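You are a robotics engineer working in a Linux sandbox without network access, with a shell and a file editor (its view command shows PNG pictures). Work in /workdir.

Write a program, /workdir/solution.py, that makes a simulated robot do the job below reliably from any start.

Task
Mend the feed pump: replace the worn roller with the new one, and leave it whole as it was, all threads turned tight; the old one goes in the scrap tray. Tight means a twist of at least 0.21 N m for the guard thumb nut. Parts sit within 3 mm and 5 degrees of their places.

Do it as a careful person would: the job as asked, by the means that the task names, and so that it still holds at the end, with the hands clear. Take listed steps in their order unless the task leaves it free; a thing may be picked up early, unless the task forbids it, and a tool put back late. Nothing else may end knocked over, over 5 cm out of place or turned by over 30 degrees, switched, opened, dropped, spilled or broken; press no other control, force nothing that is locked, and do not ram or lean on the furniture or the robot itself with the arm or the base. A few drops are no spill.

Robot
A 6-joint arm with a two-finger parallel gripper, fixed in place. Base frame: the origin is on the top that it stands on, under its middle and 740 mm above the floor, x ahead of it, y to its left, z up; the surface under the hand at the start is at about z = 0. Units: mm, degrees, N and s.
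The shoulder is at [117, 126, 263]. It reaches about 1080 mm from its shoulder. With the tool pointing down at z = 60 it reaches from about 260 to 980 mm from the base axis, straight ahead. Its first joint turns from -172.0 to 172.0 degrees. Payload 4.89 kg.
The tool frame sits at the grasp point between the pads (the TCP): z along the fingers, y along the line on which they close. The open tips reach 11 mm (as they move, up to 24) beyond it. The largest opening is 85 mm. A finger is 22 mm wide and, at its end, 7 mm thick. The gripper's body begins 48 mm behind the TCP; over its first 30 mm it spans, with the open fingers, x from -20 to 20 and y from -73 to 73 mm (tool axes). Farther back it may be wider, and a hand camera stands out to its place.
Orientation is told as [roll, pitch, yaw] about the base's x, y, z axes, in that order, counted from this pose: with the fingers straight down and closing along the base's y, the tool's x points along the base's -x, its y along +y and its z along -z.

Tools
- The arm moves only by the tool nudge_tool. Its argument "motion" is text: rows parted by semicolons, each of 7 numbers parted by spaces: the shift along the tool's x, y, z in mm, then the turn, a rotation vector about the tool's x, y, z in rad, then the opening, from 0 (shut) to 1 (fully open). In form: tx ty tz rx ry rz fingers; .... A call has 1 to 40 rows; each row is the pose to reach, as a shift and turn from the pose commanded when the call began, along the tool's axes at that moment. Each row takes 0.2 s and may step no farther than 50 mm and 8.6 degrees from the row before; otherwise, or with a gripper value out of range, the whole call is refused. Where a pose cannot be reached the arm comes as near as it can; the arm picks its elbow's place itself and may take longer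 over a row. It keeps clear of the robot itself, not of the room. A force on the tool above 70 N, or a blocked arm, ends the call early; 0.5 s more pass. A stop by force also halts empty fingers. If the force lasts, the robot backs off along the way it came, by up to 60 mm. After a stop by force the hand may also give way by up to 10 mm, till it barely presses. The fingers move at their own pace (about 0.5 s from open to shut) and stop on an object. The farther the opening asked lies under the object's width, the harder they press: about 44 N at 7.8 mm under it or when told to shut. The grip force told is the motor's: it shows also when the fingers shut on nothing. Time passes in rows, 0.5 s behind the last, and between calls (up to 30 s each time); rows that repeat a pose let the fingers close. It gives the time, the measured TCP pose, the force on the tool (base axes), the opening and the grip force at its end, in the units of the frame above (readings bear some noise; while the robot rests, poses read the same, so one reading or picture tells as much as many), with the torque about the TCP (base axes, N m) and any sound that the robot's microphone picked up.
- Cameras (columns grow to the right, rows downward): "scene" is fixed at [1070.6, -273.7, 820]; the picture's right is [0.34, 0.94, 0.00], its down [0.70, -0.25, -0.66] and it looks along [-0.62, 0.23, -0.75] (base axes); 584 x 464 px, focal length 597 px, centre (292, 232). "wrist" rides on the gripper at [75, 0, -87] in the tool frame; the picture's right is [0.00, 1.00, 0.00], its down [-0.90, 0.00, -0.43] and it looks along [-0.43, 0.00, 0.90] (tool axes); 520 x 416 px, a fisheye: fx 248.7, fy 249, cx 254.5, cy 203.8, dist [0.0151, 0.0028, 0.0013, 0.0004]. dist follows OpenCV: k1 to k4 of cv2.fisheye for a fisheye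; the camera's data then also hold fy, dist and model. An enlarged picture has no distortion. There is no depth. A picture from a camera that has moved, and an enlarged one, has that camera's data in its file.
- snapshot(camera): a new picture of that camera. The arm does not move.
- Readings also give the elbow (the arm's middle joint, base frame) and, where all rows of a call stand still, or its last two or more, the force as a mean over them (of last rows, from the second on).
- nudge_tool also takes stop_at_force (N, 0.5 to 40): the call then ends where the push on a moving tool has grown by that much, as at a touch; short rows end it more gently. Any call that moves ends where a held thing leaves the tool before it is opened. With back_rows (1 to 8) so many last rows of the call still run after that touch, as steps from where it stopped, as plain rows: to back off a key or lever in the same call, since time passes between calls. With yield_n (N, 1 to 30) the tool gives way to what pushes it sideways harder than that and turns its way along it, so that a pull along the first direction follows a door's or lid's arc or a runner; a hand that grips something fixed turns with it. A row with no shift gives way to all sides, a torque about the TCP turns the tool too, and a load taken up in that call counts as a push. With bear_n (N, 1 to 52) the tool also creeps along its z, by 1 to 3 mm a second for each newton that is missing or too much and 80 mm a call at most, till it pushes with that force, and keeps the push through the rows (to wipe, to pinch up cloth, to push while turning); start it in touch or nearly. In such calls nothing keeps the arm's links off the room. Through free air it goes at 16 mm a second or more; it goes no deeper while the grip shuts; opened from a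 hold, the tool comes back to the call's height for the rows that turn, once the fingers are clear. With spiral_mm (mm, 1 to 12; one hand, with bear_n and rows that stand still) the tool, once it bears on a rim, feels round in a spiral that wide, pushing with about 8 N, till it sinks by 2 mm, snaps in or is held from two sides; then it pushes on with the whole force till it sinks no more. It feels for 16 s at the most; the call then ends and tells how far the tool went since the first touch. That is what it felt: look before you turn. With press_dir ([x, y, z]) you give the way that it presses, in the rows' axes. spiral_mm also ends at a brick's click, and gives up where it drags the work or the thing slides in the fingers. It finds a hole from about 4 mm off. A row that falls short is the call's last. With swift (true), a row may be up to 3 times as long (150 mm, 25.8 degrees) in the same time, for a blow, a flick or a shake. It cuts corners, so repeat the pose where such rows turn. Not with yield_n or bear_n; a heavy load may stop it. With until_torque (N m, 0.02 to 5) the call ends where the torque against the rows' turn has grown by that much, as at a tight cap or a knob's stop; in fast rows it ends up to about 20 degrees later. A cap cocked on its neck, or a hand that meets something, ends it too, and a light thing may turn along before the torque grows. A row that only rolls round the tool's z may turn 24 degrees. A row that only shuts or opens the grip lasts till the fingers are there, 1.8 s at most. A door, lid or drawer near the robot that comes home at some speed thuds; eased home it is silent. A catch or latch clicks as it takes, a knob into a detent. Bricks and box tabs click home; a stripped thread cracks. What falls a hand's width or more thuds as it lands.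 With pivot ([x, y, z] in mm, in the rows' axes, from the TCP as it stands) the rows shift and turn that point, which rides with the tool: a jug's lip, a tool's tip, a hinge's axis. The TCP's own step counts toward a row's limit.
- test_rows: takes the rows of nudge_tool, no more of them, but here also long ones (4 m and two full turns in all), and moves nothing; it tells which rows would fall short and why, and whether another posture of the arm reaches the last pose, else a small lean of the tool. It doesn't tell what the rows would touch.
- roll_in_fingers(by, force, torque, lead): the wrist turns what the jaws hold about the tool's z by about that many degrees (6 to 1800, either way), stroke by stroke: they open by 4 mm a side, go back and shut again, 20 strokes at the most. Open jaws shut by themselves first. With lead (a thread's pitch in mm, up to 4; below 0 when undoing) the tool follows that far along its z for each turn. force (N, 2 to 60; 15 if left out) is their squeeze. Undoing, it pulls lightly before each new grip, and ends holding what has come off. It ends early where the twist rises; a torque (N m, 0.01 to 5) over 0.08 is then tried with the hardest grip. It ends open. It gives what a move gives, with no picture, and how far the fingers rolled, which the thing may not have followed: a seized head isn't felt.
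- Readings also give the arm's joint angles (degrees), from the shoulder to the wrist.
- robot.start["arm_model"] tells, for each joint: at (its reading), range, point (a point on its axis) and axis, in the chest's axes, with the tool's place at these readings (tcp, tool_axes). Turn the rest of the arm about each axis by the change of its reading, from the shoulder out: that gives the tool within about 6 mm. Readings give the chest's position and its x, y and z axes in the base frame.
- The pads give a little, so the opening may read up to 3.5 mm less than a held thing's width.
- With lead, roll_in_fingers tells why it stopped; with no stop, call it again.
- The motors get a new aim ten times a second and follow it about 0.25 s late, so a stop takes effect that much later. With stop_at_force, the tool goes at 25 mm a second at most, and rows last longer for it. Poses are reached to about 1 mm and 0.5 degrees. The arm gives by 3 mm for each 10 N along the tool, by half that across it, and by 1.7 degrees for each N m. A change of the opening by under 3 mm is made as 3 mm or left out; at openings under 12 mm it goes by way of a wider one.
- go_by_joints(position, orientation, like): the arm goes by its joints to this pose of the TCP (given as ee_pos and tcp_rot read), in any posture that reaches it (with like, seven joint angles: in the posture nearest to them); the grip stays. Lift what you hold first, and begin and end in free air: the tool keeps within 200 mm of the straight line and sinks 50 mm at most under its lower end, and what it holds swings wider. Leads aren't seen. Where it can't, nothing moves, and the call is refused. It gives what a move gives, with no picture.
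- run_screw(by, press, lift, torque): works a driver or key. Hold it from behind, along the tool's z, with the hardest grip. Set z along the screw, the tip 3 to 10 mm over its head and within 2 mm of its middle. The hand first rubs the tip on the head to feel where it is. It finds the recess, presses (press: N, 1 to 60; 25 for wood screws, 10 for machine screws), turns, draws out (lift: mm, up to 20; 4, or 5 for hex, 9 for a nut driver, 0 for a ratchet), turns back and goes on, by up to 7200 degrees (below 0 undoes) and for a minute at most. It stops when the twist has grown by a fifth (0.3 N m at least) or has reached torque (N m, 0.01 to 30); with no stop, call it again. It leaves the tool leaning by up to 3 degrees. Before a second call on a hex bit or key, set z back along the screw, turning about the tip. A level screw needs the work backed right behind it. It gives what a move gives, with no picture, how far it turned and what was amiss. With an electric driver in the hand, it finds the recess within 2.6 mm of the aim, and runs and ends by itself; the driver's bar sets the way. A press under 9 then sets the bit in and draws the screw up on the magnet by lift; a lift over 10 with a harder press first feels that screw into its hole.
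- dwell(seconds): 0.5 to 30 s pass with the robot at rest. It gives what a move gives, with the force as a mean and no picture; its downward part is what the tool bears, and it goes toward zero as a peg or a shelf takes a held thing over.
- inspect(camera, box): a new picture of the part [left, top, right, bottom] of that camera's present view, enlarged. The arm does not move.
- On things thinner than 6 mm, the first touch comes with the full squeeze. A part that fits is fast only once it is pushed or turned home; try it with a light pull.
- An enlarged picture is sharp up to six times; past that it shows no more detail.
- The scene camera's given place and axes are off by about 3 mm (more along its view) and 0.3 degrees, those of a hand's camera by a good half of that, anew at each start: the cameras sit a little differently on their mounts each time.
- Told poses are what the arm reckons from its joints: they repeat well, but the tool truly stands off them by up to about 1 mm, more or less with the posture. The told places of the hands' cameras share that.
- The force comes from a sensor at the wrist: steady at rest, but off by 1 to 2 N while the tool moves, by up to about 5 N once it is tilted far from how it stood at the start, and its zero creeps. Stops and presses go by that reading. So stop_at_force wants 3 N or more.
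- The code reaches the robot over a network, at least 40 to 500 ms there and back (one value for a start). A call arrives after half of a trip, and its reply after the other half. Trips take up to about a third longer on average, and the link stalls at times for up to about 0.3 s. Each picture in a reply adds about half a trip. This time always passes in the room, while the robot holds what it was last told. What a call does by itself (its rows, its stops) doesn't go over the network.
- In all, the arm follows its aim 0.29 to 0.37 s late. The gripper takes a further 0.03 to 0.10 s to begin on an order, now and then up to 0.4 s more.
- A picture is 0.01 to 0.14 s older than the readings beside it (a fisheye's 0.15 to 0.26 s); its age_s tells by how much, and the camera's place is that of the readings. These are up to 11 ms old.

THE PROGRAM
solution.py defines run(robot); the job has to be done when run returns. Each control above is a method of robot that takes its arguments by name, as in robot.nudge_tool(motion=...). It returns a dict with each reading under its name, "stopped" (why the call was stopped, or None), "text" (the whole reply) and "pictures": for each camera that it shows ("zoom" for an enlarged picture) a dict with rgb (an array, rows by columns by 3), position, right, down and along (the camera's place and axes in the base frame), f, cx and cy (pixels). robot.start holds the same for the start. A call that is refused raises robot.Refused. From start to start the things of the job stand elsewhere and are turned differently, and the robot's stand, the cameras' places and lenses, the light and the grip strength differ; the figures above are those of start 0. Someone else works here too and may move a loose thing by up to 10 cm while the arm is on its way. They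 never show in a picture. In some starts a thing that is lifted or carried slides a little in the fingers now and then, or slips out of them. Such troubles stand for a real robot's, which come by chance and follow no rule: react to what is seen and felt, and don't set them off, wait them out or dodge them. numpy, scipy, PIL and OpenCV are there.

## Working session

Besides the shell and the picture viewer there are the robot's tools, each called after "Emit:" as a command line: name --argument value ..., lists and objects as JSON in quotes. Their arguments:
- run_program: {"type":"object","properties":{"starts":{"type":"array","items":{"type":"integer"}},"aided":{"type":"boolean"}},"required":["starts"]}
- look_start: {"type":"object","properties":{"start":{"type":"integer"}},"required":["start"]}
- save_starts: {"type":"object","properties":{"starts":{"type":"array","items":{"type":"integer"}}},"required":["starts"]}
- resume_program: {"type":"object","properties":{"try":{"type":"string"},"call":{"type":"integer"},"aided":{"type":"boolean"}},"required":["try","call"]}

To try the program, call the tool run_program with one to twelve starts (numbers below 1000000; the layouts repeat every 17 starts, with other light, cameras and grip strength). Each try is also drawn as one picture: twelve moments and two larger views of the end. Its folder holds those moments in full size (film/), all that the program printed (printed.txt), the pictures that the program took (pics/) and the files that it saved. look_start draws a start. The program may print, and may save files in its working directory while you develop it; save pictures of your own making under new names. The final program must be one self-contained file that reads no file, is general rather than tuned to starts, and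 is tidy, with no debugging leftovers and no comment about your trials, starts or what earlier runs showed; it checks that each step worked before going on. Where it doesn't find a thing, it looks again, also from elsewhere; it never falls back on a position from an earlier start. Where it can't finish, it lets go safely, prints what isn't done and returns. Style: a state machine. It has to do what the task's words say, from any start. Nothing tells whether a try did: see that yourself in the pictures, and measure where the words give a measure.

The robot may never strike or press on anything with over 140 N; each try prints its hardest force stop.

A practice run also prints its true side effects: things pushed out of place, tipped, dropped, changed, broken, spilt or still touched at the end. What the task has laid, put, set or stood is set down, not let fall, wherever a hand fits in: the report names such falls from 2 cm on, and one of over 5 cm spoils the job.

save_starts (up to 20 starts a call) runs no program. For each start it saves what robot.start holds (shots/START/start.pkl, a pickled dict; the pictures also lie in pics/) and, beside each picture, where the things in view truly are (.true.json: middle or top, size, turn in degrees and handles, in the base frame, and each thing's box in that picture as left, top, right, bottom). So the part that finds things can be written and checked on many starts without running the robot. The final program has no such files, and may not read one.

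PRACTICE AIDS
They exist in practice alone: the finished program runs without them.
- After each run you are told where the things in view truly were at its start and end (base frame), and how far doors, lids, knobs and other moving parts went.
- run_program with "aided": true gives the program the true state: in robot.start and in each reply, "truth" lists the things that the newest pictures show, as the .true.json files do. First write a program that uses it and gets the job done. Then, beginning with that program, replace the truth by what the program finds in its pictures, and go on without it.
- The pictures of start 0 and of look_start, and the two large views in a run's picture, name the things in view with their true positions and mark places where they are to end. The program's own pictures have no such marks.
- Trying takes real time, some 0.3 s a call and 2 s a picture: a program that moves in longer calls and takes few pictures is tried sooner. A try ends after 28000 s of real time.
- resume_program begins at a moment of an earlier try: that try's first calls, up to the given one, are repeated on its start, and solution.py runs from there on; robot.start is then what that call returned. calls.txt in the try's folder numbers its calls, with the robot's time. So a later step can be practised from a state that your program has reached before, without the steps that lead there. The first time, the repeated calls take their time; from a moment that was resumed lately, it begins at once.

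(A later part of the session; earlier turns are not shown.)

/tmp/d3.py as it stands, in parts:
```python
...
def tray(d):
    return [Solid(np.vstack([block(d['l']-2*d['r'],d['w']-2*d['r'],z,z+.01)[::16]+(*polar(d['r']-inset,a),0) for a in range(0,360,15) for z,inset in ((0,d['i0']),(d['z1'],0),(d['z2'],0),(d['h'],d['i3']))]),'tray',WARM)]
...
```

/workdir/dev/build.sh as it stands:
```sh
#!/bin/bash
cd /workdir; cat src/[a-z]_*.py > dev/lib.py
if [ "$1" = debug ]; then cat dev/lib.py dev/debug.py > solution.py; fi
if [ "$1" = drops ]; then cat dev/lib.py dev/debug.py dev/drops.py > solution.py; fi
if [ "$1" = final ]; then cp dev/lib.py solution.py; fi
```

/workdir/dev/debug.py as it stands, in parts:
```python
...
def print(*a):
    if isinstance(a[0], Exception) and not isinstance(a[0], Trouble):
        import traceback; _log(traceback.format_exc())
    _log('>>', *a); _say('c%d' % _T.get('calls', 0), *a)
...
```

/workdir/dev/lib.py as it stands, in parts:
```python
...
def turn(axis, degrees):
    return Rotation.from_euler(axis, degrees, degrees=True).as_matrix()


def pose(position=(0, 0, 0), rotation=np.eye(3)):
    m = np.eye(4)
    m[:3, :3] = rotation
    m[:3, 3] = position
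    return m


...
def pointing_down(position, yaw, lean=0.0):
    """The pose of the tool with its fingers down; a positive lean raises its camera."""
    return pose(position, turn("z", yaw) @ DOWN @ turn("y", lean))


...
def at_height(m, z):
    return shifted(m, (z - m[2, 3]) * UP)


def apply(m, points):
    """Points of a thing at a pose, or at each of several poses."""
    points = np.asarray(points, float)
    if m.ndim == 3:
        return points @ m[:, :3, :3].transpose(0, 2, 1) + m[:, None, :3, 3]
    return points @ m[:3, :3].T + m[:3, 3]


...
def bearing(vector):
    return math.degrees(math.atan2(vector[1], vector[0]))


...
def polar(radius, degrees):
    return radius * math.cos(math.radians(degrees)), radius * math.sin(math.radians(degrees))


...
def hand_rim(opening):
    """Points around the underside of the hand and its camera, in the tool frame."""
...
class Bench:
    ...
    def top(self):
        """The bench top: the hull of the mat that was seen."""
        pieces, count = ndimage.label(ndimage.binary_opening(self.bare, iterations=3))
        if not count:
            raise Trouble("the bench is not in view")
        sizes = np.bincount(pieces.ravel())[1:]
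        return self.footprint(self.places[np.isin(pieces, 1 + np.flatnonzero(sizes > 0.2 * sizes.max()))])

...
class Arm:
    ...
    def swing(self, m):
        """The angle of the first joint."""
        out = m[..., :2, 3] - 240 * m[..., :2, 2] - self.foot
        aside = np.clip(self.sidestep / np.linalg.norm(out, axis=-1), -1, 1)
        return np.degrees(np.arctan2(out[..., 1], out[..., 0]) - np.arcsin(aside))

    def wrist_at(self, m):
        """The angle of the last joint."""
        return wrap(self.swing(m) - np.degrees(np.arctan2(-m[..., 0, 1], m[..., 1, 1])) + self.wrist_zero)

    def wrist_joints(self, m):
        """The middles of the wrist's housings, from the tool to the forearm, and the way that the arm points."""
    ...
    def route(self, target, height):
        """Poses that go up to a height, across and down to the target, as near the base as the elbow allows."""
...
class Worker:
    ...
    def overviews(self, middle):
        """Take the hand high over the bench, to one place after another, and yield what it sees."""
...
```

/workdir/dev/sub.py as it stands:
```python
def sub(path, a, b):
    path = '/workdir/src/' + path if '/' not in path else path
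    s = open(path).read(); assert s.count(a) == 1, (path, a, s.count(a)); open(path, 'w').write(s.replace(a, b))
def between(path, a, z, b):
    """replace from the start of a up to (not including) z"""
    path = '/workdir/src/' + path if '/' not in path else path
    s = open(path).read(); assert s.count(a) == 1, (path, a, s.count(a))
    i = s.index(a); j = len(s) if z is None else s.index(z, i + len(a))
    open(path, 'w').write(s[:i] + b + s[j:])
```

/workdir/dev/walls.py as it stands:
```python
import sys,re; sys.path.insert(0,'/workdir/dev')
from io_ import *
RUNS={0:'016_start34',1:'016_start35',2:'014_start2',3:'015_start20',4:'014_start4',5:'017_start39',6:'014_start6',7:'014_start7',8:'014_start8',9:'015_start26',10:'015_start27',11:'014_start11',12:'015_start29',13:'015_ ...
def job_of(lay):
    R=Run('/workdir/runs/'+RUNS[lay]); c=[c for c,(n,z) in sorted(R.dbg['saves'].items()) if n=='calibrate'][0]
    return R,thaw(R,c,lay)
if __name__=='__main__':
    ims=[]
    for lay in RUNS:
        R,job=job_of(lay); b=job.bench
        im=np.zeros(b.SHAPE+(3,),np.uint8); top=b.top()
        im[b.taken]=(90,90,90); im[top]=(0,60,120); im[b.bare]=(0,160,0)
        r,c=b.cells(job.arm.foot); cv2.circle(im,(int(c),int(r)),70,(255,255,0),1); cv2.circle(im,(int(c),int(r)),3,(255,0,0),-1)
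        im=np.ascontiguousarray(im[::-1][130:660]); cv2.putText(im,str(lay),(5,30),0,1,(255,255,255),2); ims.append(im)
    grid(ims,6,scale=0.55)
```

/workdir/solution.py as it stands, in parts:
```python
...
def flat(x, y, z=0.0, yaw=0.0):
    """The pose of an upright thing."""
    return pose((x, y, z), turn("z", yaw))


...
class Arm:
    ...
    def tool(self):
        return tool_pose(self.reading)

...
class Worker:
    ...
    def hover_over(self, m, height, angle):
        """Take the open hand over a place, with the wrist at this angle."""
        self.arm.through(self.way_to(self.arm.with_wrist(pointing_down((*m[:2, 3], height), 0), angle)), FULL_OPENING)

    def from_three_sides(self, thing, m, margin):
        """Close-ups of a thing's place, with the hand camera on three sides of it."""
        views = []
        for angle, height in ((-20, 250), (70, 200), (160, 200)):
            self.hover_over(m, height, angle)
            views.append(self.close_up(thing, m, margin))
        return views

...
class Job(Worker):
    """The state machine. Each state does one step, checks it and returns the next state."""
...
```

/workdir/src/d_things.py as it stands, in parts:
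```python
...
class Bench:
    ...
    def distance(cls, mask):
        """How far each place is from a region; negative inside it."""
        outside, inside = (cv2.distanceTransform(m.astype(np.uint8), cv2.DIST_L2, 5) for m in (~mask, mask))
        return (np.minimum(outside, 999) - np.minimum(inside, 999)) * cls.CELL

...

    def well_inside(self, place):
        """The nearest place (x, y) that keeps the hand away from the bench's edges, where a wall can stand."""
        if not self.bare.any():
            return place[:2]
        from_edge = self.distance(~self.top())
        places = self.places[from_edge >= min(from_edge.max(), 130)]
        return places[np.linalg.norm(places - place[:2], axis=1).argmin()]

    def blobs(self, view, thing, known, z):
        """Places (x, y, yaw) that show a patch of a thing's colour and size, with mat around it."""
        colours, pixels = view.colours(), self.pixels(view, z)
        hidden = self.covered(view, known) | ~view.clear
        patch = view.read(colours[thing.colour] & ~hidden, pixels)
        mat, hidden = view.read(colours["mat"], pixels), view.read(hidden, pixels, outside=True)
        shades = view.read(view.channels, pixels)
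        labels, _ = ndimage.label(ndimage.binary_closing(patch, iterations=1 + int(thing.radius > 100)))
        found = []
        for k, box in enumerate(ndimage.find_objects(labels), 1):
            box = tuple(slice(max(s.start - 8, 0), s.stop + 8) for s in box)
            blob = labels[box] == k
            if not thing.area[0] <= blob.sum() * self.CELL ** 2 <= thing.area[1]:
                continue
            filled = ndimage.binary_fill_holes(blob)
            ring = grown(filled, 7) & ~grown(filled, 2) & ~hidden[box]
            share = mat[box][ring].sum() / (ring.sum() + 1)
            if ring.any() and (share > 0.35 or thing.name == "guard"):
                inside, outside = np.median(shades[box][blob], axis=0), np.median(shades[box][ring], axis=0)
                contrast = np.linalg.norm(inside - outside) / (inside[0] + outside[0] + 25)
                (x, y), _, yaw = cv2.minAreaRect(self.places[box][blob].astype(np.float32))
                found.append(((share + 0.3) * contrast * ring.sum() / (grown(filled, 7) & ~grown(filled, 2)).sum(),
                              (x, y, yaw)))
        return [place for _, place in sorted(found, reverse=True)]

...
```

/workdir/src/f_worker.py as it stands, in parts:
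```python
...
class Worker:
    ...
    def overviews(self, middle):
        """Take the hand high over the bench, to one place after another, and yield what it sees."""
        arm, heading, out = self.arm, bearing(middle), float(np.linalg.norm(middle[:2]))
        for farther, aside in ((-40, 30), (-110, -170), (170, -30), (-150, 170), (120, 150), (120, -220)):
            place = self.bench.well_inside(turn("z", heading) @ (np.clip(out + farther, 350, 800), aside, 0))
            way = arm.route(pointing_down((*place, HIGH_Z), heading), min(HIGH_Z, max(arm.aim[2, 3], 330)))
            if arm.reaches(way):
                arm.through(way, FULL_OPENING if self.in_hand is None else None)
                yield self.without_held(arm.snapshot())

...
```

```bash
cd /workdir/dev; cat > /tmp/t1.py <<'E'
import sys,math; sys.path.insert(0,'/workdir/dev')
from walls import *
from lib import *
def elbow(arm,m):
    a=math.radians(arm.swing(m)); f=np.array([math.cos(a),math.sin(a),0]); l=np.array([-f[1],f[0],0])
    link=np.cross(l,m[:3,2]); w=m[:3,3]-242*m[:3,2]+100*link/np.linalg.norm(link)-np.array([*arm.foot,263])
    x,h=w@f,w[2]; d=math.hypot(x,h)
    e=math.atan2(h,x)+math.acos(min(1,(425**2+d*d-392**2)/(850*d)))
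    return -425*math.cos(e),f,l
rng=np.random.default_rng(0)
for lay in RUNS:
    R,job=job_of(lay); b=job.bench; arm=job.arm; ang=-45 if lay in(1,6,10) else 0
    n=np.array(polar(1,ang+90)); t=np.array(polar(1,ang)); p=b.places[ndimage.binary_opening(b.bare,iterations=3)]-arm.foot
    s=np.rint(p@t/15); wall=np.percentile([(p@n)[s==k].max() for k in np.unique(s)],78)
    log=[]
    def through(poses,opening=None):
        last=arm.aim
        for m in poses:
            d=np.linalg.inv(last)@m; rv=np.degrees(Rotation.from_matrix(d[:3,:3]).as_rotvec())
            assert np.linalg.norm(d[:3,3])<49.5
            assert np.linalg.norm(rv)<8.5 or (np.linalg.norm(rv[:2])<.02 and np.linalg.norm(d[:2,3])<.02 and abs(rv[2])<23.5),(rv,d[:3,3])
            back,f,l=elbow(arm,m); last=m
            hand=np.vstack([apply(m,hand_rim(85))])[:,:2]-arm.foot
            log.append((back,wall-(138*l-back*f)[:2]@n,wall-(hand@n).max(),wall-55-((arm.wrist_joints(m)[0][:,:2]-arm.foot)@n).max(),abs(arm.wrist_at(m))))
        arm.aim=poses[-1]
    arm.through=through; arm.snapshot=lambda:None; job.in_hand=None
    pl=b.places[b.bare&b.top()]; pl=pl[(np.linalg.norm(pl-arm.foot,axis=1)>250)&(np.linalg.norm(pl-arm.foot,axis=1)<800)]
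    for k in range(12):
        mid=np.array([*pl[rng.integers(len(pl))],0]); arm.aim=pointing_down((*mid[:2],60),bearing(mid)+rng.uniform(-90,90)); n0=len(log)
        arm.through(arm.route(at_height(arm.aim,192),192)); del log[n0:]
        for v in job.overviews(mid): pass
    log=np.array(log)
    print(lay,'wall %.0f'%wall,'pump out %.0f'%np.linalg.norm(job.pump.pose[:2,3]-arm.foot),'tray %.0f'%np.linalg.norm(job.tray.pose[:2,3]-arm.foot),'new %.0f'%np.linalg.norm(job.new.pose[:2,3]-arm.foot),'back %.0f'%log[:,0].max(),'gaps elbow/hand/wrist',log[:,1:4].min(axis=0).round(),'j6 %.0f'%log[:,4].max())
E
timeout 550 python3 /tmp/t1.py
```

```text
0 wall 465 pump out 413 tray 661 new 254 back 133 gaps elbow/hand/wrist [275. -15.  23.] j6 94
1 wall 557 pump out 519 tray 735 new 546 back 132 gaps elbow/hand/wrist [371.  55.  63.] j6 110
2 wall 417 pump out 533 tray 763 new 270 back 134 gaps elbow/hand/wrist [227. -20. -20.] j6 114
3 wall 381 pump out 407 tray 708 new 503 back 131 gaps elbow/hand/wrist [191.  25.  47.] j6 98
4 wall 414 pump out 440 tray 704 new 243 back 134 gaps elbow/hand/wrist [224. -38. -22.] j6 100
5 wall 357 pump out 481 tray 712 new 377 back 132 gaps elbow/hand/wrist [168.  -5.   2.] j6 101
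6 wall 520 pump out 565 tray 798 new 466 back 131 gaps elbow/hand/wrist [331.  56.  71.] j6 109
7 wall 305 pump out 561 tray 803 new 310 back 131 gaps elbow/hand/wrist [116. -25.  -5.] j6 95
8 wall 309 pump out 603 tray 860 new 369 back 132 gaps elbow/hand/wrist [119. -49. -49.] j6 97
9 wall 372 pump out 454 tray 691 new 309 back 132 gaps elbow/hand/wrist [182. -65. -43.] j6 103
10 wall 469 pump out 484 tray 697 new 371 back 131 gaps elbow/hand/wrist [262.  37.  66.] j6 115
11 wall 465 pump out 492 tray 723 new 289 back 131 gaps elbow/hand/wrist [275.  16.  38.] j6 95
12 wall 366 pump out 568 tray 819 new 426 back 132 gaps elbow/hand/wrist [176. -25.  -7.] j6 98
13 wall 459 pump out 496 tray 708 new 266 back 149 gaps elbow/hand/wrist [261.  17.  21.] j6 107
14 wall 471 pump out 381 tray 626 new 416 back 132 gaps elbow/hand/wrist [ 274. -108. -103.] j6 82
15 wall 312 pump out 528 tray 774 new 453 back 131 gaps elbow/hand/wrist [122. -34. -22.] j6 100
16 wall 477 pump out 384 tray 674 new 251 back 131 gaps elbow/hand/wrist [273.   5.   5.] j6 71
```

```bash
cd /workdir/dev; python3 walls.py
```

```text
(no output)
```

View /tmp/m.png

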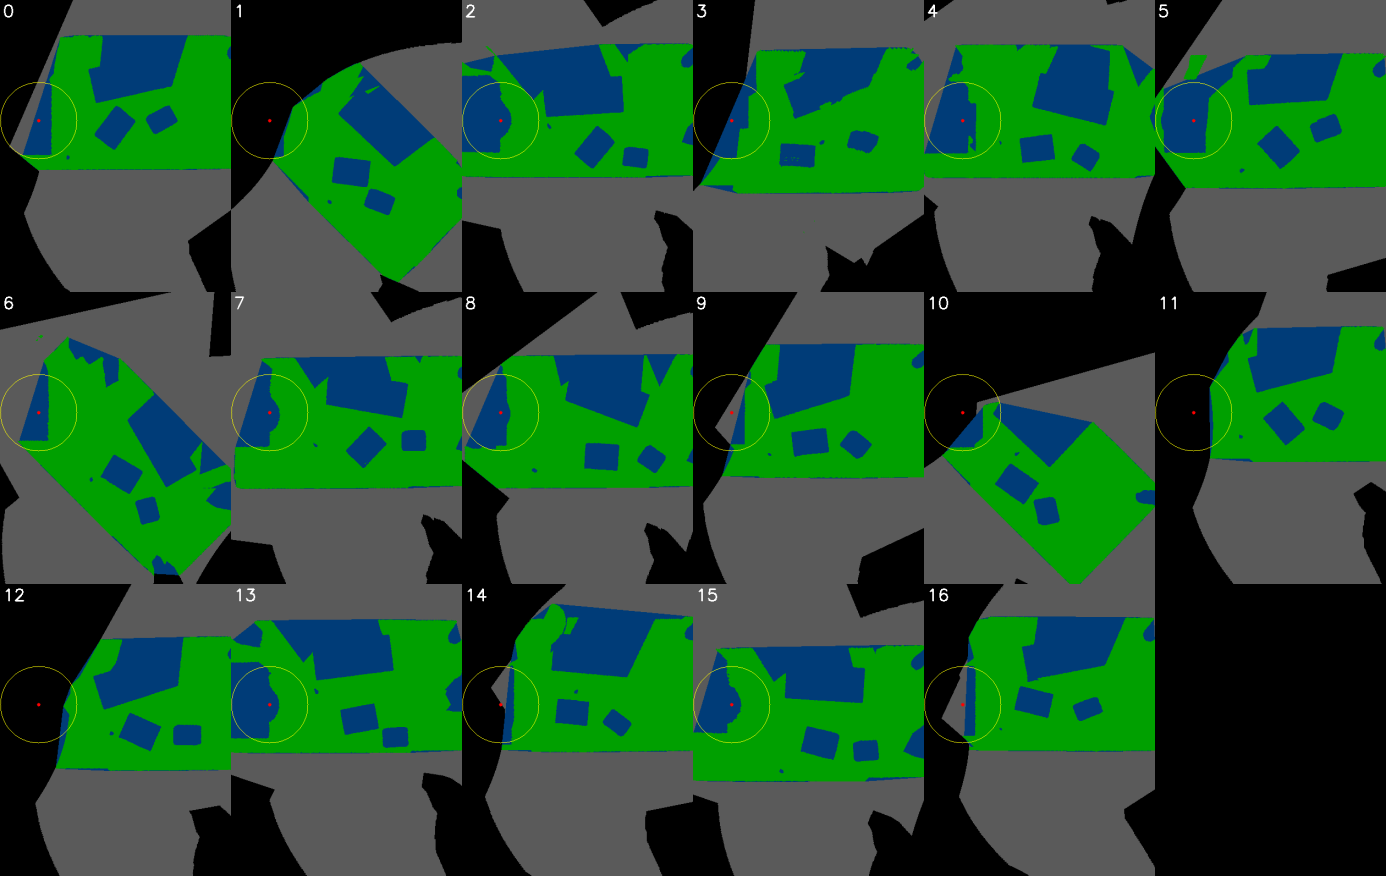

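```bash
cd /workdir/dev; cat > /tmp/p2.py <<'E'
from sub import *
between('d_things.py','    def well_inside(self, place):','    def blobs(','''    def viewpoint(self, place, foot):
        """The nearest place (x, y) that keeps the hand away from the arm's foot and from a wall at the edge."""
        if not self.bare.any():
            return place[:2]
        room = np.minimum(self.distance(~self.top()), np.linalg.norm(self.places - foot, axis=2) - 210)
        places = self.places[room >= min(room.max(), 150)]
        return places[np.linalg.norm(places - place[:2], axis=1).argmin()]

''')
sub('f_worker.py','''self.bench.well_inside(turn("z", heading) @ (np.clip(out + farther, 350, 800), aside, 0))''','''self.bench.viewpoint(turn("z", heading) @ (np.clip(out + farther, 350, 800), aside, 0), arm.foot)''')
E
PYTHONPATH=. python3 /tmp/p2.py && ./build.sh && python3 lint.py; timeout 550 python3 /tmp/t1.py
```

```text
0 wall 465 pump out 413 tray 661 new 254 back 131 gaps elbow/hand/wrist [275. -15.  23.] j6 94
1 wall 557 pump out 519 tray 735 new 546 back 132 gaps elbow/hand/wrist [373.  66.  65.] j6 110
2 wall 417 pump out 533 tray 763 new 270 back 131 gaps elbow/hand/wrist [227.   6.   6.] j6 114
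3 wall 381 pump out 407 tray 708 new 503 back 131 gaps elbow/hand/wrist [191.  25.  47.] j6 98
4 wall 414 pump out 440 tray 704 new 243 back 132 gaps elbow/hand/wrist [224. -38. -22.] j6 100
5 wall 357 pump out 481 tray 712 new 377 back 132 gaps elbow/hand/wrist [168.   2.   2.] j6 101
6 wall 520 pump out 565 tray 798 new 466 back 131 gaps elbow/hand/wrist [333.  72.  92.] j6 109
7 wall 305 pump out 561 tray 803 new 310 back 132 gaps elbow/hand/wrist [116. -25.  -5.] j6 95
8 wall 309 pump out 603 tray 860 new 369 back 131 gaps elbow/hand/wrist [119. -49. -49.] j6 97
9 wall 372 pump out 454 tray 691 new 309 back 132 gaps elbow/hand/wrist [182. -65. -43.] j6 103
10 wall 469 pump out 484 tray 697 new 371 back 131 gaps elbow/hand/wrist [262.  37.  66.] j6 115
11 wall 465 pump out 492 tray 723 new 289 back 131 gaps elbow/hand/wrist [275.  16.  38.] j6 95
12 wall 366 pump out 568 tray 819 new 426 back 132 gaps elbow/hand/wrist [177. -25.  -7.] j6 98
13 wall 459 pump out 496 tray 708 new 266 back 131 gaps elbow/hand/wrist [268.  21.  42.] j6 107
14 wall 471 pump out 381 tray 626 new 416 back 131 gaps elbow/hand/wrist [ 274. -108. -103.] j6 82
15 wall 312 pump out 528 tray 774 new 453 back 131 gaps elbow/hand/wrist [122. -34. -22.] j6 100
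16 wall 477 pump out 384 tray 674 new 251 back 131 gaps elbow/hand/wrist [276.   5.   5.] j6 71
```

```bash
cd /workdir/dev; sed -i 's|^    for k in range(12):|    pl=pl[(pl-arm.foot)@n<wall-200]\n    for k in range(12):|' /tmp/t1.py; timeout 550 python3 /tmp/t1.py
```

```text
0 wall 465 pump out 413 tray 661 new 254 back 131 gaps elbow/hand/wrist [268.  70.  92.] j6 109
1 wall 557 pump out 519 tray 735 new 546 back 132 gaps elbow/hand/wrist [338.  61.  82.] j6 104
2 wall 417 pump out 533 tray 763 new 270 back 133 gaps elbow/hand/wrist [227. 141. 161.] j6 111
3 wall 381 pump out 407 tray 708 new 503 back 131 gaps elbow/hand/wrist [191.  71.  92.] j6 94
4 wall 414 pump out 440 tray 704 new 243 back 132 gaps elbow/hand/wrist [224.  59.  82.] j6 116
5 wall 357 pump out 481 tray 712 new 377 back 132 gaps elbow/hand/wrist [168.  64.  86.] j6 104
6 wall 520 pump out 565 tray 798 new 466 back 131 gaps elbow/hand/wrist [314.  72.  92.] j6 112
7 wall 305 pump out 561 tray 803 new 310 back 132 gaps elbow/hand/wrist [116.  72.  93.] j6 93
8 wall 309 pump out 603 tray 860 new 369 back 132 gaps elbow/hand/wrist [119.  67.  87.] j6 95
9 wall 372 pump out 454 tray 691 new 309 back 132 gaps elbow/hand/wrist [182.  67.  89.] j6 117
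10 wall 469 pump out 484 tray 697 new 371 back 131 gaps elbow/hand/wrist [273.  72.  93.] j6 106
11 wall 465 pump out 492 tray 723 new 289 back 131 gaps elbow/hand/wrist [276.  89. 107.] j6 96
12 wall 366 pump out 568 tray 819 new 426 back 132 gaps elbow/hand/wrist [176.  76.  98.] j6 89
13 wall 459 pump out 496 tray 708 new 266 back 133 gaps elbow/hand/wrist [269.  76.  98.] j6 107
14 wall 471 pump out 381 tray 626 new 416 back 131 gaps elbow/hand/wrist [282.  33.  47.] j6 86
15 wall 312 pump out 528 tray 774 new 453 back 131 gaps elbow/hand/wrist [121.  62.  83.] j6 124
16 wall 477 pump out 384 tray 674 new 251 back 131 gaps elbow/hand/wrist [277.  70.  88.] j6 76
```

```bash
cd /workdir/dev; ./build.sh debug; awk 'length>120' lib.py
```

```text
(no output)
```

Emit:
run_program --starts '[117,50021,4,33]' --aided true

```text
start 117: the program ran to its end; ended at 515 s after 287 calls; force stops 0; side effects: none; picture: runs/022_start117/film.png
truly, at the start (base frame, mm): feed pump drive middle [544.0, -217.0, 69.0], turned -14.0 degrees; roller middle [549.0, -196.0, 73.0], turned -14.0 degrees; roller middle [524.0, -222.0, 73.0], turned -14.0 degrees; roller middle [336.0, -363.0, 13.0], turned -148.0 degrees; rotor spider middle [545.0, -212.0, 97.0], turned -14.0 degrees; rotor guard middle [544.0, -217.0, 125.0], turned -14.0 degrees; guard thumb nut middle [480.0, -200.0, 128.0], turned -14.0 degrees; guard thumb nut middle [608.0, -233.0, 128.0], turned -14.0 degrees; worn roller middle [559.0, -231.0, 73.0], turned -14.0 degrees; scrap tray inside top [792.0, -256.0, 4.0], turned 4.0 degrees; feed pump leaflet middle [570.0, 114.0, 133.0], turned -4.0 degrees
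truly, at the end (base frame, mm): feed pump drive middle [544.0, -216.0, 69.0], turned -14.0 degrees; roller middle [549.0, -196.0, 73.0], turned -14.0 degrees; roller middle [524.0, -222.0, 73.0], turned -14.0 degrees; roller middle [559.0, -231.0, 73.0], turned -103.0 degrees; rotor spider middle [545.0, -211.0, 97.0], turned -14.0 degrees; rotor guard middle [544.0, -217.0, 124.0], turned -14.0 degrees; guard thumb nut middle [480.0, -200.0, 128.0], turned 100.0 degrees; guard thumb nut middle [608.0, -232.0, 128.0], turned -74.0 degrees; worn roller middle [792.0, -256.0, 17.0], turned -11.0 degrees; scrap tray inside top [792.0, -256.0, 4.0], turned 4.0 degrees; scrap tray middle [792.0, -256.0, 15.0], turned 4.0 degrees
c241 the thumb nut 1 is tight: 0.40 N m
c278 the thumb nut 2 is tight: 0.42 N m
c287 The pump is mended.

start 50021: the program ran to its end; ended at 534 s after 269 calls; force stops 0; side effects: none; picture: runs/022_start50021/film.png
truly, at the start (base frame, mm): feed pump drive middle [588.0, -188.0, 69.0], turned 46.0 degrees; roller middle [573.0, -173.0, 73.0], turned 46.0 degrees; roller middle [583.0, -208.0, 73.0], turned 46.0 degrees; roller middle [314.0, -175.0, 13.0], turned 67.0 degrees; rotor spider middle [584.0, -184.0, 97.0], turned 46.0 degrees; rotor guard middle [588.0, -188.0, 125.0], turned 46.0 degrees; guard thumb nut middle [542.0, -235.0, 128.0], turned 46.0 degrees; guard thumb nut middle [634.0, -141.0, 128.0], turned 46.0 degrees; worn roller middle [608.0, -182.0, 73.0], turned 46.0 degrees; scrap tray inside top [847.0, -154.0, 4.0], turned 0.0 degrees
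truly, at the end (base frame, mm): feed pump drive middle [587.0, -188.0, 69.0], turned 46.0 degrees; roller middle [572.0, -173.0, 73.0], turned 46.0 degrees; roller middle [582.0, -208.0, 73.0], turned 46.0 degrees; roller middle [607.0, -182.0, 73.0], turned 97.0 degrees; rotor spider middle [584.0, -185.0, 97.0], turned 46.0 degrees; rotor guard middle [588.0, -188.0, 124.0], turned 46.0 degrees; guard thumb nut middle [541.0, -235.0, 128.0], turned 90.0 degrees; guard thumb nut middle [633.0, -141.0, 128.0], turned -23.0 degrees; worn roller middle [847.0, -155.0, 17.0], turned 54.0 degrees; scrap tray inside top [847.0, -154.0, 4.0], turned 0.0 degrees; scrap tray middle [847.0, -154.0, 15.0], turned 0.0 degrees; feed pump leaflet middle [594.0, 106.0, 133.0], turned -10.0 degrees
c218 the thumb nut 1 is tight: 0.64 N m
c260 the thumb nut 2 is tight: 0.66 N m
c269 The pump is mended.

start 4: the program ran to its end; ended at 534 s after 280 calls; force stops 0; side effects: none; picture: runs/022_start4/film.png
truly, at the start (base frame, mm): feed pump drive middle [472.0, -157.0, 69.0], turned 8.0 degrees; roller middle [469.0, -136.0, 73.0], turned 8.0 degrees; roller middle [456.0, -170.0, 73.0], turned 8.0 degrees; roller middle [273.0, -120.0, 13.0], turned -9.0 degrees; rotor spider middle [471.0, -152.0, 97.0], turned 8.0 degrees; rotor guard middle [472.0, -157.0, 125.0], turned 8.0 degrees; guard thumb nut middle [407.0, -166.0, 128.0], turned 8.0 degrees; guard thumb nut middle [538.0, -149.0, 128.0], turned 8.0 degrees; worn roller middle [492.0, -165.0, 73.0], turned 8.0 degrees; scrap tray inside top [735.0, -202.0, 4.0], turned -32.0 degrees
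truly, at the end (base frame, mm): feed pump drive middle [472.0, -157.0, 69.0], turned 8.0 degrees; roller middle [469.0, -136.0, 73.0], turned 8.0 degrees; roller middle [455.0, -170.0, 73.0], turned 8.0 degrees; roller middle [491.0, -165.0, 73.0], turned -1.0 degrees; rotor spider middle [471.0, -151.0, 97.0], turned 8.0 degrees; rotor guard middle [471.0, -157.0, 124.0], turned 7.0 degrees; guard thumb nut middle [406.0, -166.0, 128.0], turned 170.0 degrees; guard thumb nut middle [537.0, -148.0, 128.0], turned -108.0 degrees; worn roller middle [735.0, -203.0, 17.0], turned 11.0 degrees; scrap tray inside top [735.0, -202.0, 4.0], turned -32.0 degrees; scrap tray middle [735.0, -202.0, 15.0], turned -32.0 degrees; feed pump leaflet middle [667.0, 117.0, 133.0], turned -14.0 degrees
c236 the thumb nut 1 is tight: 0.44 N m
c271 the thumb nut 2 is tight: 0.41 N m
c280 The pump is mended.

start 33: the program ran to its end; ended at 593 s after 307 calls; force stops 0; side effects: none; picture: runs/022_start33/film.png
truly, at the start (base frame, mm): feed pump drive middle [442.0, 1.0, 69.0], turned -14.0 degrees; roller middle [447.0, 22.0, 73.0], turned -14.0 degrees; roller middle [422.0, -5.0, 73.0], turned -14.0 degrees; roller middle [267.0, -139.0, 13.0], turned 140.0 degrees; rotor spider middle [443.0, 6.0, 97.0], turned -14.0 degrees; rotor guard middle [442.0, 1.0, 125.0], turned -14.0 degrees; guard thumb nut middle [378.0, 17.0, 128.0], turned -14.0 degrees; guard thumb nut middle [506.0, -14.0, 128.0], turned -14.0 degrees; worn roller middle [457.0, -13.0, 73.0], turned -14.0 degrees; scrap tray inside top [731.0, -31.0, 4.0], turned 21.0 degrees; feed pump leaflet middle [601.0, 258.0, 133.0], turned 11.0 degrees; scrap tray middle [731.0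, -31.0, 15.0], turned 21.0 degrees
truly, at the end (base frame, mm): feed pump drive middle [442.0, 2.0, 69.0], turned -14.0 degrees; roller middle [447.0, 22.0, 73.0], turned -14.0 degrees; roller middle [422.0, -4.0, 73.0], turned -14.0 degrees; roller middle [457.0, -13.0, 73.0], turned 158.0 degrees; rotor spider middle [443.0, 7.0, 97.0], turned -14.0 degrees; rotor guard middle [441.0, 1.0, 124.0], turned -14.0 degrees; guard thumb nut middle [378.0, 17.0, 128.0], turned 100.0 degrees; guard thumb nut middle [506.0, -14.0, 128.0], turned 99.0 degrees; worn roller middle [731.0, -33.0, 17.0], turned -10.0 degrees; scrap tray inside top [731.0, -31.0, 4.0], turned 21.0 degrees; scrap tray middle [731.0, -31.0, 15.0], turned 21.0 degrees; feed pump leaflet middle [601.0, 258.0, 133.0], turned 11.0 degrees
c262 the thumb nut 1 is tight: 0.52 N m
c298 the thumb nut 2 is tight: 0.40 N m
c307 The pump is mended.
```

```bash
cd /workdir/dev; ./build.sh debug; cat >> ../solution.py <<'E'

def _probe(self):
    for mid in ((368, -151, 0), (330, -300, 0), (330, 0, 0)):
        mid = np.array(mid, float)
        self.hover_over(flat(*mid), 192, 0)
        for view in self.overviews(mid):
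            print('view', np.round(self.arm.tool[:3, 3]), self.arm.reading['elbow'], self.arm.reading['contact_force'])
        self.from_three_sides(self.new, flat(*mid), 35)
        print('three', np.round(self.arm.tool[:3, 3]), self.arm.reading['elbow'])
    return None
Job.choose = _probe
E
```

```text
(no output)
```

Emit:
run_program --starts '[32,7,8]' --aided true

```text
start 32: the program ran to its end; ended at 99 s after 93 calls; force stops 0; side effects: none; picture: runs/023_start32/film.png
truly, at the start (base frame, mm): feed pump drive middle [544.0, -217.0, 69.0], turned -14.0 degrees; roller middle [549.0, -196.0, 73.0], turned -14.0 degrees; roller middle [524.0, -222.0, 73.0], turned -14.0 degrees; roller middle [336.0, -363.0, 13.0], turned -148.0 degrees; rotor spider middle [545.0, -212.0, 97.0], turned -14.0 degrees; rotor guard middle [544.0, -217.0, 125.0], turned -14.0 degrees; guard thumb nut middle [480.0, -200.0, 128.0], turned -14.0 degrees; guard thumb nut middle [608.0, -233.0, 128.0], turned -14.0 degrees; worn roller middle [559.0, -231.0, 73.0], turned -14.0 degrees; scrap tray inside top [792.0, -256.0, 4.0], turned 4.0 degrees
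truly, at the end (base frame, mm): feed pump drive middle [544.0, -217.0, 69.0], turned -14.0 degrees; roller middle [549.0, -196.0, 73.0], turned -14.0 degrees; roller middle [524.0, -222.0, 73.0], turned -14.0 degrees; roller middle [336.0, -363.0, 13.0], turned -148.0 degrees; rotor spider middle [545.0, -212.0, 97.0], turned -14.0 degrees; rotor guard middle [544.0, -217.0, 125.0], turned -14.0 degrees; guard thumb nut middle [480.0, -200.0, 128.0], turned -14.0 degrees; guard thumb nut middle [608.0, -233.0, 128.0], turned -14.0 degrees; worn roller middle [559.0, -231.0, 73.0], turned -14.0 degrees; scrap tray inside top [792.0, -256.0, 4.0], turned 4.0 degrees; feed pump leaflet middle [570.0, 114.0, 133.0], turned -4.0 degrees
c22 view [ 417. -140.  380.] [-31.9, 92.0, 667.9] [0.0, -0.5, -0.5]
c25 view [ 305. -296.  380.] [24.0, 125.2, 668.0] [0.3, -0.1, -0.5]
c28 view [ 514. -243.  380.] [72.9, -2.2, 688.0] [-0.3, -0.1, -0.4]
c31 view [442.  16. 380.] [-62.1, 47.1, 667.9] [0.3, -0.4, -0.5]
c34 view [537. -57. 380.] [40.2, 16.1, 687.1] [-0.3, 0.2, -0.2]
c37 view [ 396. -273.  380.] [25.0, 67.0, 680.9] [0.3, 0.2, -0.2]
c43 three [ 368. -152.  200.] [1.0, 79.1, 677.2]
c47 view [ 330. -273.  380.] [13.2, 121.0, 667.8] [-0.2, 0.0, -0.5]
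c50 view [ 304. -296.  380.] [24.0, 125.0, 668.0] [0.1, -0.2, -0.4]
c53 view [ 436. -273.  380.] [40.0, 37.0, 686.1] [0.1, -0.6, -0.6]
c56 view [ 417. -139.  381.] [-31.8, 91.0, 668.0] [-0.1, -0.4, -0.4]
c59 view [ 520. -270.  380.] [86.0, -16.1, 687.0] [0.2, 0.5, -0.6]
c62 view [ 305. -295.  380.] [24.1, 124.1, 667.8] [0.0, 0.1, -0.5]
c68 three [ 330. -300.  200.] [57.0, 26.0, 687.1]
c72 view [441.  42. 381.] [-64.9, 39.0, 667.1] [0.4, -0.2, -0.4]
c75 view [ 388. -200.  380.] [-14.0, 106.0, 668.1] [0.0, 0.4, -0.7]
c78 view [501. -30. 380.] [1.3, 31.1, 683.0] [0.0, -0.3, -0.5]
c81 view [403. 170. 381.] [-71.0, -5.9, 667.1] [0.1, -0.2, -0.4]
c84 view [450. 150. 380.] [-31.9, 3.0, 678.0] [-0.3, 0.2, -0.3]
c87 view [ 450. -219.  380.] [24.2, 48.9, 684.0] [0.2, 0.4, -0.3]
c93 three [378. -28. 200.] [-48.7, 71.1, 668.0]

start 7: the program ran to its end; ended at 115 s after 93 calls; force stops 0; side effects: none; picture: runs/023_start7/film.png
truly, at the start (base frame, mm): feed pump drive middle [588.0, -188.0, 69.0], turned 46.0 degrees; roller middle [573.0, -173.0, 73.0], turned 46.0 degrees; roller middle [583.0, -208.0, 73.0], turned 46.0 degrees; roller middle [314.0, -175.0, 13.0], turned 67.0 degrees; rotor spider middle [584.0, -184.0, 97.0], turned 46.0 degrees; rotor guard middle [588.0, -188.0, 125.0], turned 46.0 degrees; guard thumb nut middle [542.0, -235.0, 128.0], turned 46.0 degrees; guard thumb nut middle [634.0, -141.0, 128.0], turned 46.0 degrees; worn roller middle [608.0, -182.0, 73.0], turned 46.0 degrees; scrap tray inside top [847.0, -154.0, 4.0], turned 0.0 degrees; feed pump leaflet middle [594.0, 106.0, 133.0], turned -10.0 degrees
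truly, at the end (base frame, mm): feed pump drive middle [588.0, -188.0, 69.0], turned 46.0 degrees; roller middle [573.0, -173.0, 73.0], turned 46.0 degrees; roller middle [583.0, -208.0, 73.0], turned 46.0 degrees; roller middle [314.0, -175.0, 13.0], turned 67.0 degrees; rotor spider middle [584.0, -184.0, 97.0], turned 46.0 degrees; rotor guard middle [588.0, -188.0, 125.0], turned 46.0 degrees; guard thumb nut middle [542.0, -235.0, 128.0], turned 46.0 degrees; guard thumb nut middle [634.0, -141.0, 128.0], turned 46.0 degrees; worn roller middle [608.0, -182.0, 73.0], turned 46.0 degrees; scrap tray inside top [847.0, -154.0, 4.0], turned 0.0 degrees; feed pump leaflet middle [594.0, 106.0, 133.0], turned -10.0 degrees
c22 view [ 417. -139.  381.] [-32.0, 91.1, 668.0] [0.0, -0.3, -0.2]
c25 view [ 312. -289.  380.] [21.2, 124.1, 668.1] [0.3, 0.2, 0.7]
c28 view [ 513. -243.  380.] [72.0, -1.9, 688.1] [-0.5, 0.0, 0.5]
c31 view [443.  16. 380.] [-60.9, 47.0, 668.1] [-0.2, -0.5, 0.5]
c34 view [537. -57. 380.] [40.0, 15.8, 687.2] [0.0, -0.1, 0.2]
c37 view [ 396. -267.  380.] [22.1, 69.8, 681.0] [0.3, 0.1, 0.5]
c43 three [ 368. -151.  200.] [1.0, 77.9, 677.1]
c47 view [ 331. -272.  380.] [13.0, 121.2, 668.2] [0.3, -0.5, 0.1]
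c50 view [ 312. -290.  380.] [21.1, 123.9, 668.0] [0.3, -0.1, 0.3]
c53 view [ 435. -267.  380.] [37.9, 39.9, 686.0] [-0.1, -0.2, 0.3]
c56 view [ 418. -140.  380.] [-32.2, 91.0, 668.0] [0.4, -0.6, -0.1]
c59 view [ 519. -268.  380.] [85.0, -15.0, 687.1] [0.0, 0.1, 0.3]
c62 view [ 311. -290.  381.] [21.0, 125.2, 668.1] [0.5, -0.1, 0.4]
c68 three [ 330. -301.  200.] [56.9, 26.0, 686.9]
c72 view [441.  42. 380.] [-64.0, 39.1, 668.0] [-0.2, -0.6, 0.3]
c75 view [ 388. -200.  380.] [-14.2, 106.0, 667.9] [0.2, 0.0, 0.7]
c78 view [501. -30. 380.] [2.0, 29.7, 683.0] [-0.1, -0.6, 0.3]
c81 view [410. 157. 380.] [-70.2, -1.0, 668.0] [0.2, -0.7, 0.4]
c84 view [450. 149. 380.] [-32.1, 3.2, 678.1] [0.1, -0.4, 0.3]
c87 view [ 450. -220.  380.] [23.8, 47.8, 684.2] [0.4, -0.1, 0.4]
c93 three [379. -29. 200.] [-50.1, 71.1, 668.1]

start 8: the program ran to its end; ended at 92 s after 93 calls; force stops 0; side effects: none; picture: runs/023_start8/film.png
truly, at the start (base frame, mm): feed pump drive middle [608.0, -243.0, 69.0], turned -3.0 degrees; roller middle [609.0, -222.0, 73.0], turned -3.0 degrees; roller middle [589.0, -252.0, 73.0], turned -3.0 degrees; roller middle [247.0, -315.0, 13.0], turned -167.0 degrees; rotor spider middle [608.0, -238.0, 97.0], turned -3.0 degrees; rotor guard middle [608.0, -243.0, 125.0], turned -3.0 degrees; guard thumb nut middle [542.0, -239.0, 128.0], turned -3.0 degrees; guard thumb nut middle [674.0, -247.0, 128.0], turned -3.0 degrees; worn roller middle [625.0, -255.0, 73.0], turned -3.0 degrees; scrap tray inside top [877.0, -256.0, 4.0], turned -35.0 degrees
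truly, at the end (base frame, mm): feed pump drive middle [608.0, -243.0, 69.0], turned -3.0 degrees; roller middle [609.0, -222.0, 73.0], turned -3.0 degrees; roller middle [589.0, -252.0, 73.0], turned -3.0 degrees; roller middle [247.0, -315.0, 13.0], turned -167.0 degrees; rotor spider middle [608.0, -238.0, 97.0], turned -3.0 degrees; rotor guard middle [608.0, -243.0, 125.0], turned -3.0 degrees; guard thumb nut middle [542.0, -239.0, 128.0], turned -3.0 degrees; guard thumb nut middle [674.0, -247.0, 128.0], turned -3.0 degrees; worn roller middle [625.0, -255.0, 73.0], turned -3.0 degrees; scrap tray inside top [877.0, -256.0, 4.0], turned -35.0 degrees; feed pump leaflet middle [641.0, 81.0, 133.0], turned -21.0 degrees
c22 view [ 414. -146.  380.] [-32.1, 95.0, 667.1] [-0.6, -0.6, 0.0]
c25 view [ 314. -287.  380.] [20.0, 124.8, 667.0] [-0.1, -0.1, -0.3]
c28 view [ 513. -243.  380.] [72.1, -2.1, 687.9] [-0.4, -0.3, 0.1]
c31 view [443.  17. 380.] [-62.1, 47.2, 667.0] [0.1, -0.4, 0.0]
c34 view [537. -58. 380.] [40.1, 15.9, 687.0] [-0.5, -0.3, -0.4]
c37 view [ 396. -264.  380.] [20.1, 72.8, 680.0] [0.2, -0.1, -0.3]
c43 three [ 368. -151.  200.] [1.0, 78.9, 677.0]
c47 view [ 330. -272.  380.] [13.1, 119.9, 667.9] [-0.7, -0.6, -0.5]
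c50 view [ 314. -287.  380.] [19.9, 122.9, 668.0] [0.1, 0.3, -0.3]
c53 view [ 435. -264.  380.] [36.2, 41.9, 684.9] [-0.5, 0.0, -0.1]
c56 view [ 417. -140.  380.] [-31.8, 92.1, 668.1] [-0.2, -0.4, -0.5]
c59 view [ 519. -264.  380.] [83.9, -14.0, 687.0] [-0.6, 0.0, -0.2]
c62 view [ 315. -286.  380.] [20.1, 123.0, 668.1] [-0.1, -0.4, -0.6]
c68 three [ 330. -300.  200.] [57.0, 25.9, 687.1]
c72 view [441.  42. 381.] [-66.0, 39.0, 667.0] [-0.6, -0.4, -0.1]
c75 view [ 387. -200.  380.] [-14.9, 106.0, 668.1] [0.0, -0.2, 0.0]
c78 view [501. -30. 380.] [1.1, 31.1, 682.8] [-0.5, -0.4, -0.1]
c81 view [405. 167. 380.] [-69.8, -5.0, 668.0] [-0.2, -0.2, -0.2]
c84 view [450. 150. 380.] [-32.9, 2.9, 678.0] [-0.6, -0.2, -0.3]
c87 view [ 450. -220.  380.] [24.1, 48.0, 683.9] [-0.2, 0.0, 0.0]
c93 three [378. -28. 200.] [-50.1, 71.1, 666.8]
```

```bash
cd /workdir; grep -n -B8 "is tight" runs/022_start50021/log.txt | cut -c1-260; grep -h "is tight" runs/0*/printed.txt | grep -o "[0-9]\.[0-9]*" | sort | uniq -c | tr '\n' ' '; grep -il "crack" runs/*/log.txt runs/*/printed.txt 2>/dev/null | head
```

```text
367-    c212 t404 n19  p[541.7, -235.7, 150.9] r[0.0, -0.1, 121.6] F[1.4, 1.2, 0.5] Tz 0.01 w30.0 j6 -162 
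368-    c213 t408 n15 {'until_torque': 0.12} p[541.7, -235.5, 149.7] r[0.2, 0.1, 157.1] F[2.5, 3.0, 0.0] Tz 0.03 w30.0 j6 162 
369-    c214 t414 n19  p[541.6, -235.9, 150.1] r[0.1, -0.1, 121.6] F[-0.3, 0.2, 0.8] Tz 0.03 w29.6 j6 -162 
370-    c215 t418 n15 {'until_torque': 0.12} p[541.9, -235.6, 149.0] r[0.2, 0.0, 157.4] F[2.4, 2.3, -0.1] Tz 0.05 w29.6 j6 162 
371-    c216 t423 n19  p[541.6, -236.2, 149.2] r[0.1, -0.1, 121.5] F[-0.5, -0.7, 0.0] Tz 0.04 w28.8 j6 -162 
372-    c217 t427 n15 {'until_torque': 0.12} p[541.3, -234.8, 148.8] r[0.0, 0.2, -111.0] F[-0.4, -0.9, -0.2] Tz -0.47 w27.6 j6 70 stopped in row 13: the torque grew by the amount asked; the commanded pose is now the measured one
373-STATE tighten thumb nut 1 c217 cpu 21
374-    c218 t428 n1  p[541.4, -234.8, 148.8] r[0.0, 0.2, -113.3] F[-0.6, -0.4, 0.0] Tz 0.64 w27.6 j6 73 
375:>> the thumb nut 1 is tight: 0.64 N m
--
471-    c254 t500 n19  p[633.3, -140.7, 151.5] r[0.1, -0.2, 135.2] F[2.0, 1.3, 0.6] Tz -0.01 w29.6 j6 -162 
472-    c255 t505 n15 {'until_torque': 0.12} p[633.3, -140.8, 150.2] r[0.2, 0.0, 171.1] F[0.5, 1.0, 0.3] Tz 0.03 w29.6 j6 162 
473-    c256 t511 n19  p[633.5, -140.8, 150.4] r[0.0, -0.1, 135.1] F[2.1, 1.4, 0.6] Tz 0.03 w30.0 j6 -162 
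474-    c257 t514 n15 {'until_torque': 0.12} p[633.5, -140.8, 149.5] r[0.2, 0.1, 171.1] F[0.1, -0.1, -0.1] Tz 0.06 w30.0 j6 162 
475-    c258 t520 n19  p[633.6, -140.8, 150.0] r[0.0, 0.0, 135.3] F[2.6, 1.0, 0.4] Tz 0.05 w29.1 j6 -162 
476-    c259 t523 n15 {'until_torque': 0.12} p[633.3, -141.6, 149.2] r[0.2, 0.1, -89.6] F[1.9, -2.1, 0.2] Tz -0.51 w27.6 j6 62 stopped in row 13: the torque grew by the amount asked; the commanded pose is now the measured one
477-STATE tighten thumb nut 2 c259 cpu 24
478-    c260 t524 n1  p[633.3, -141.4, 149.2] r[0.2, 0.1, -91.0] F[0.7, -0.4, -0.1] Tz 0.66 w28.1 j6 64 
479:>> the thumb nut 2 is tight: 0.66 N m
     16 0.40       9 0.41       8 0.42      10 0.43       6 0.44       7 0.45       5 0.46       4 0.47       8 0.48       1 0.49       3 0.50       4 0.52       2 0.53       1 0.54       2 0.55       2 0.58       1 0.59       1 0.62       1 0.64       1 0.66 
```

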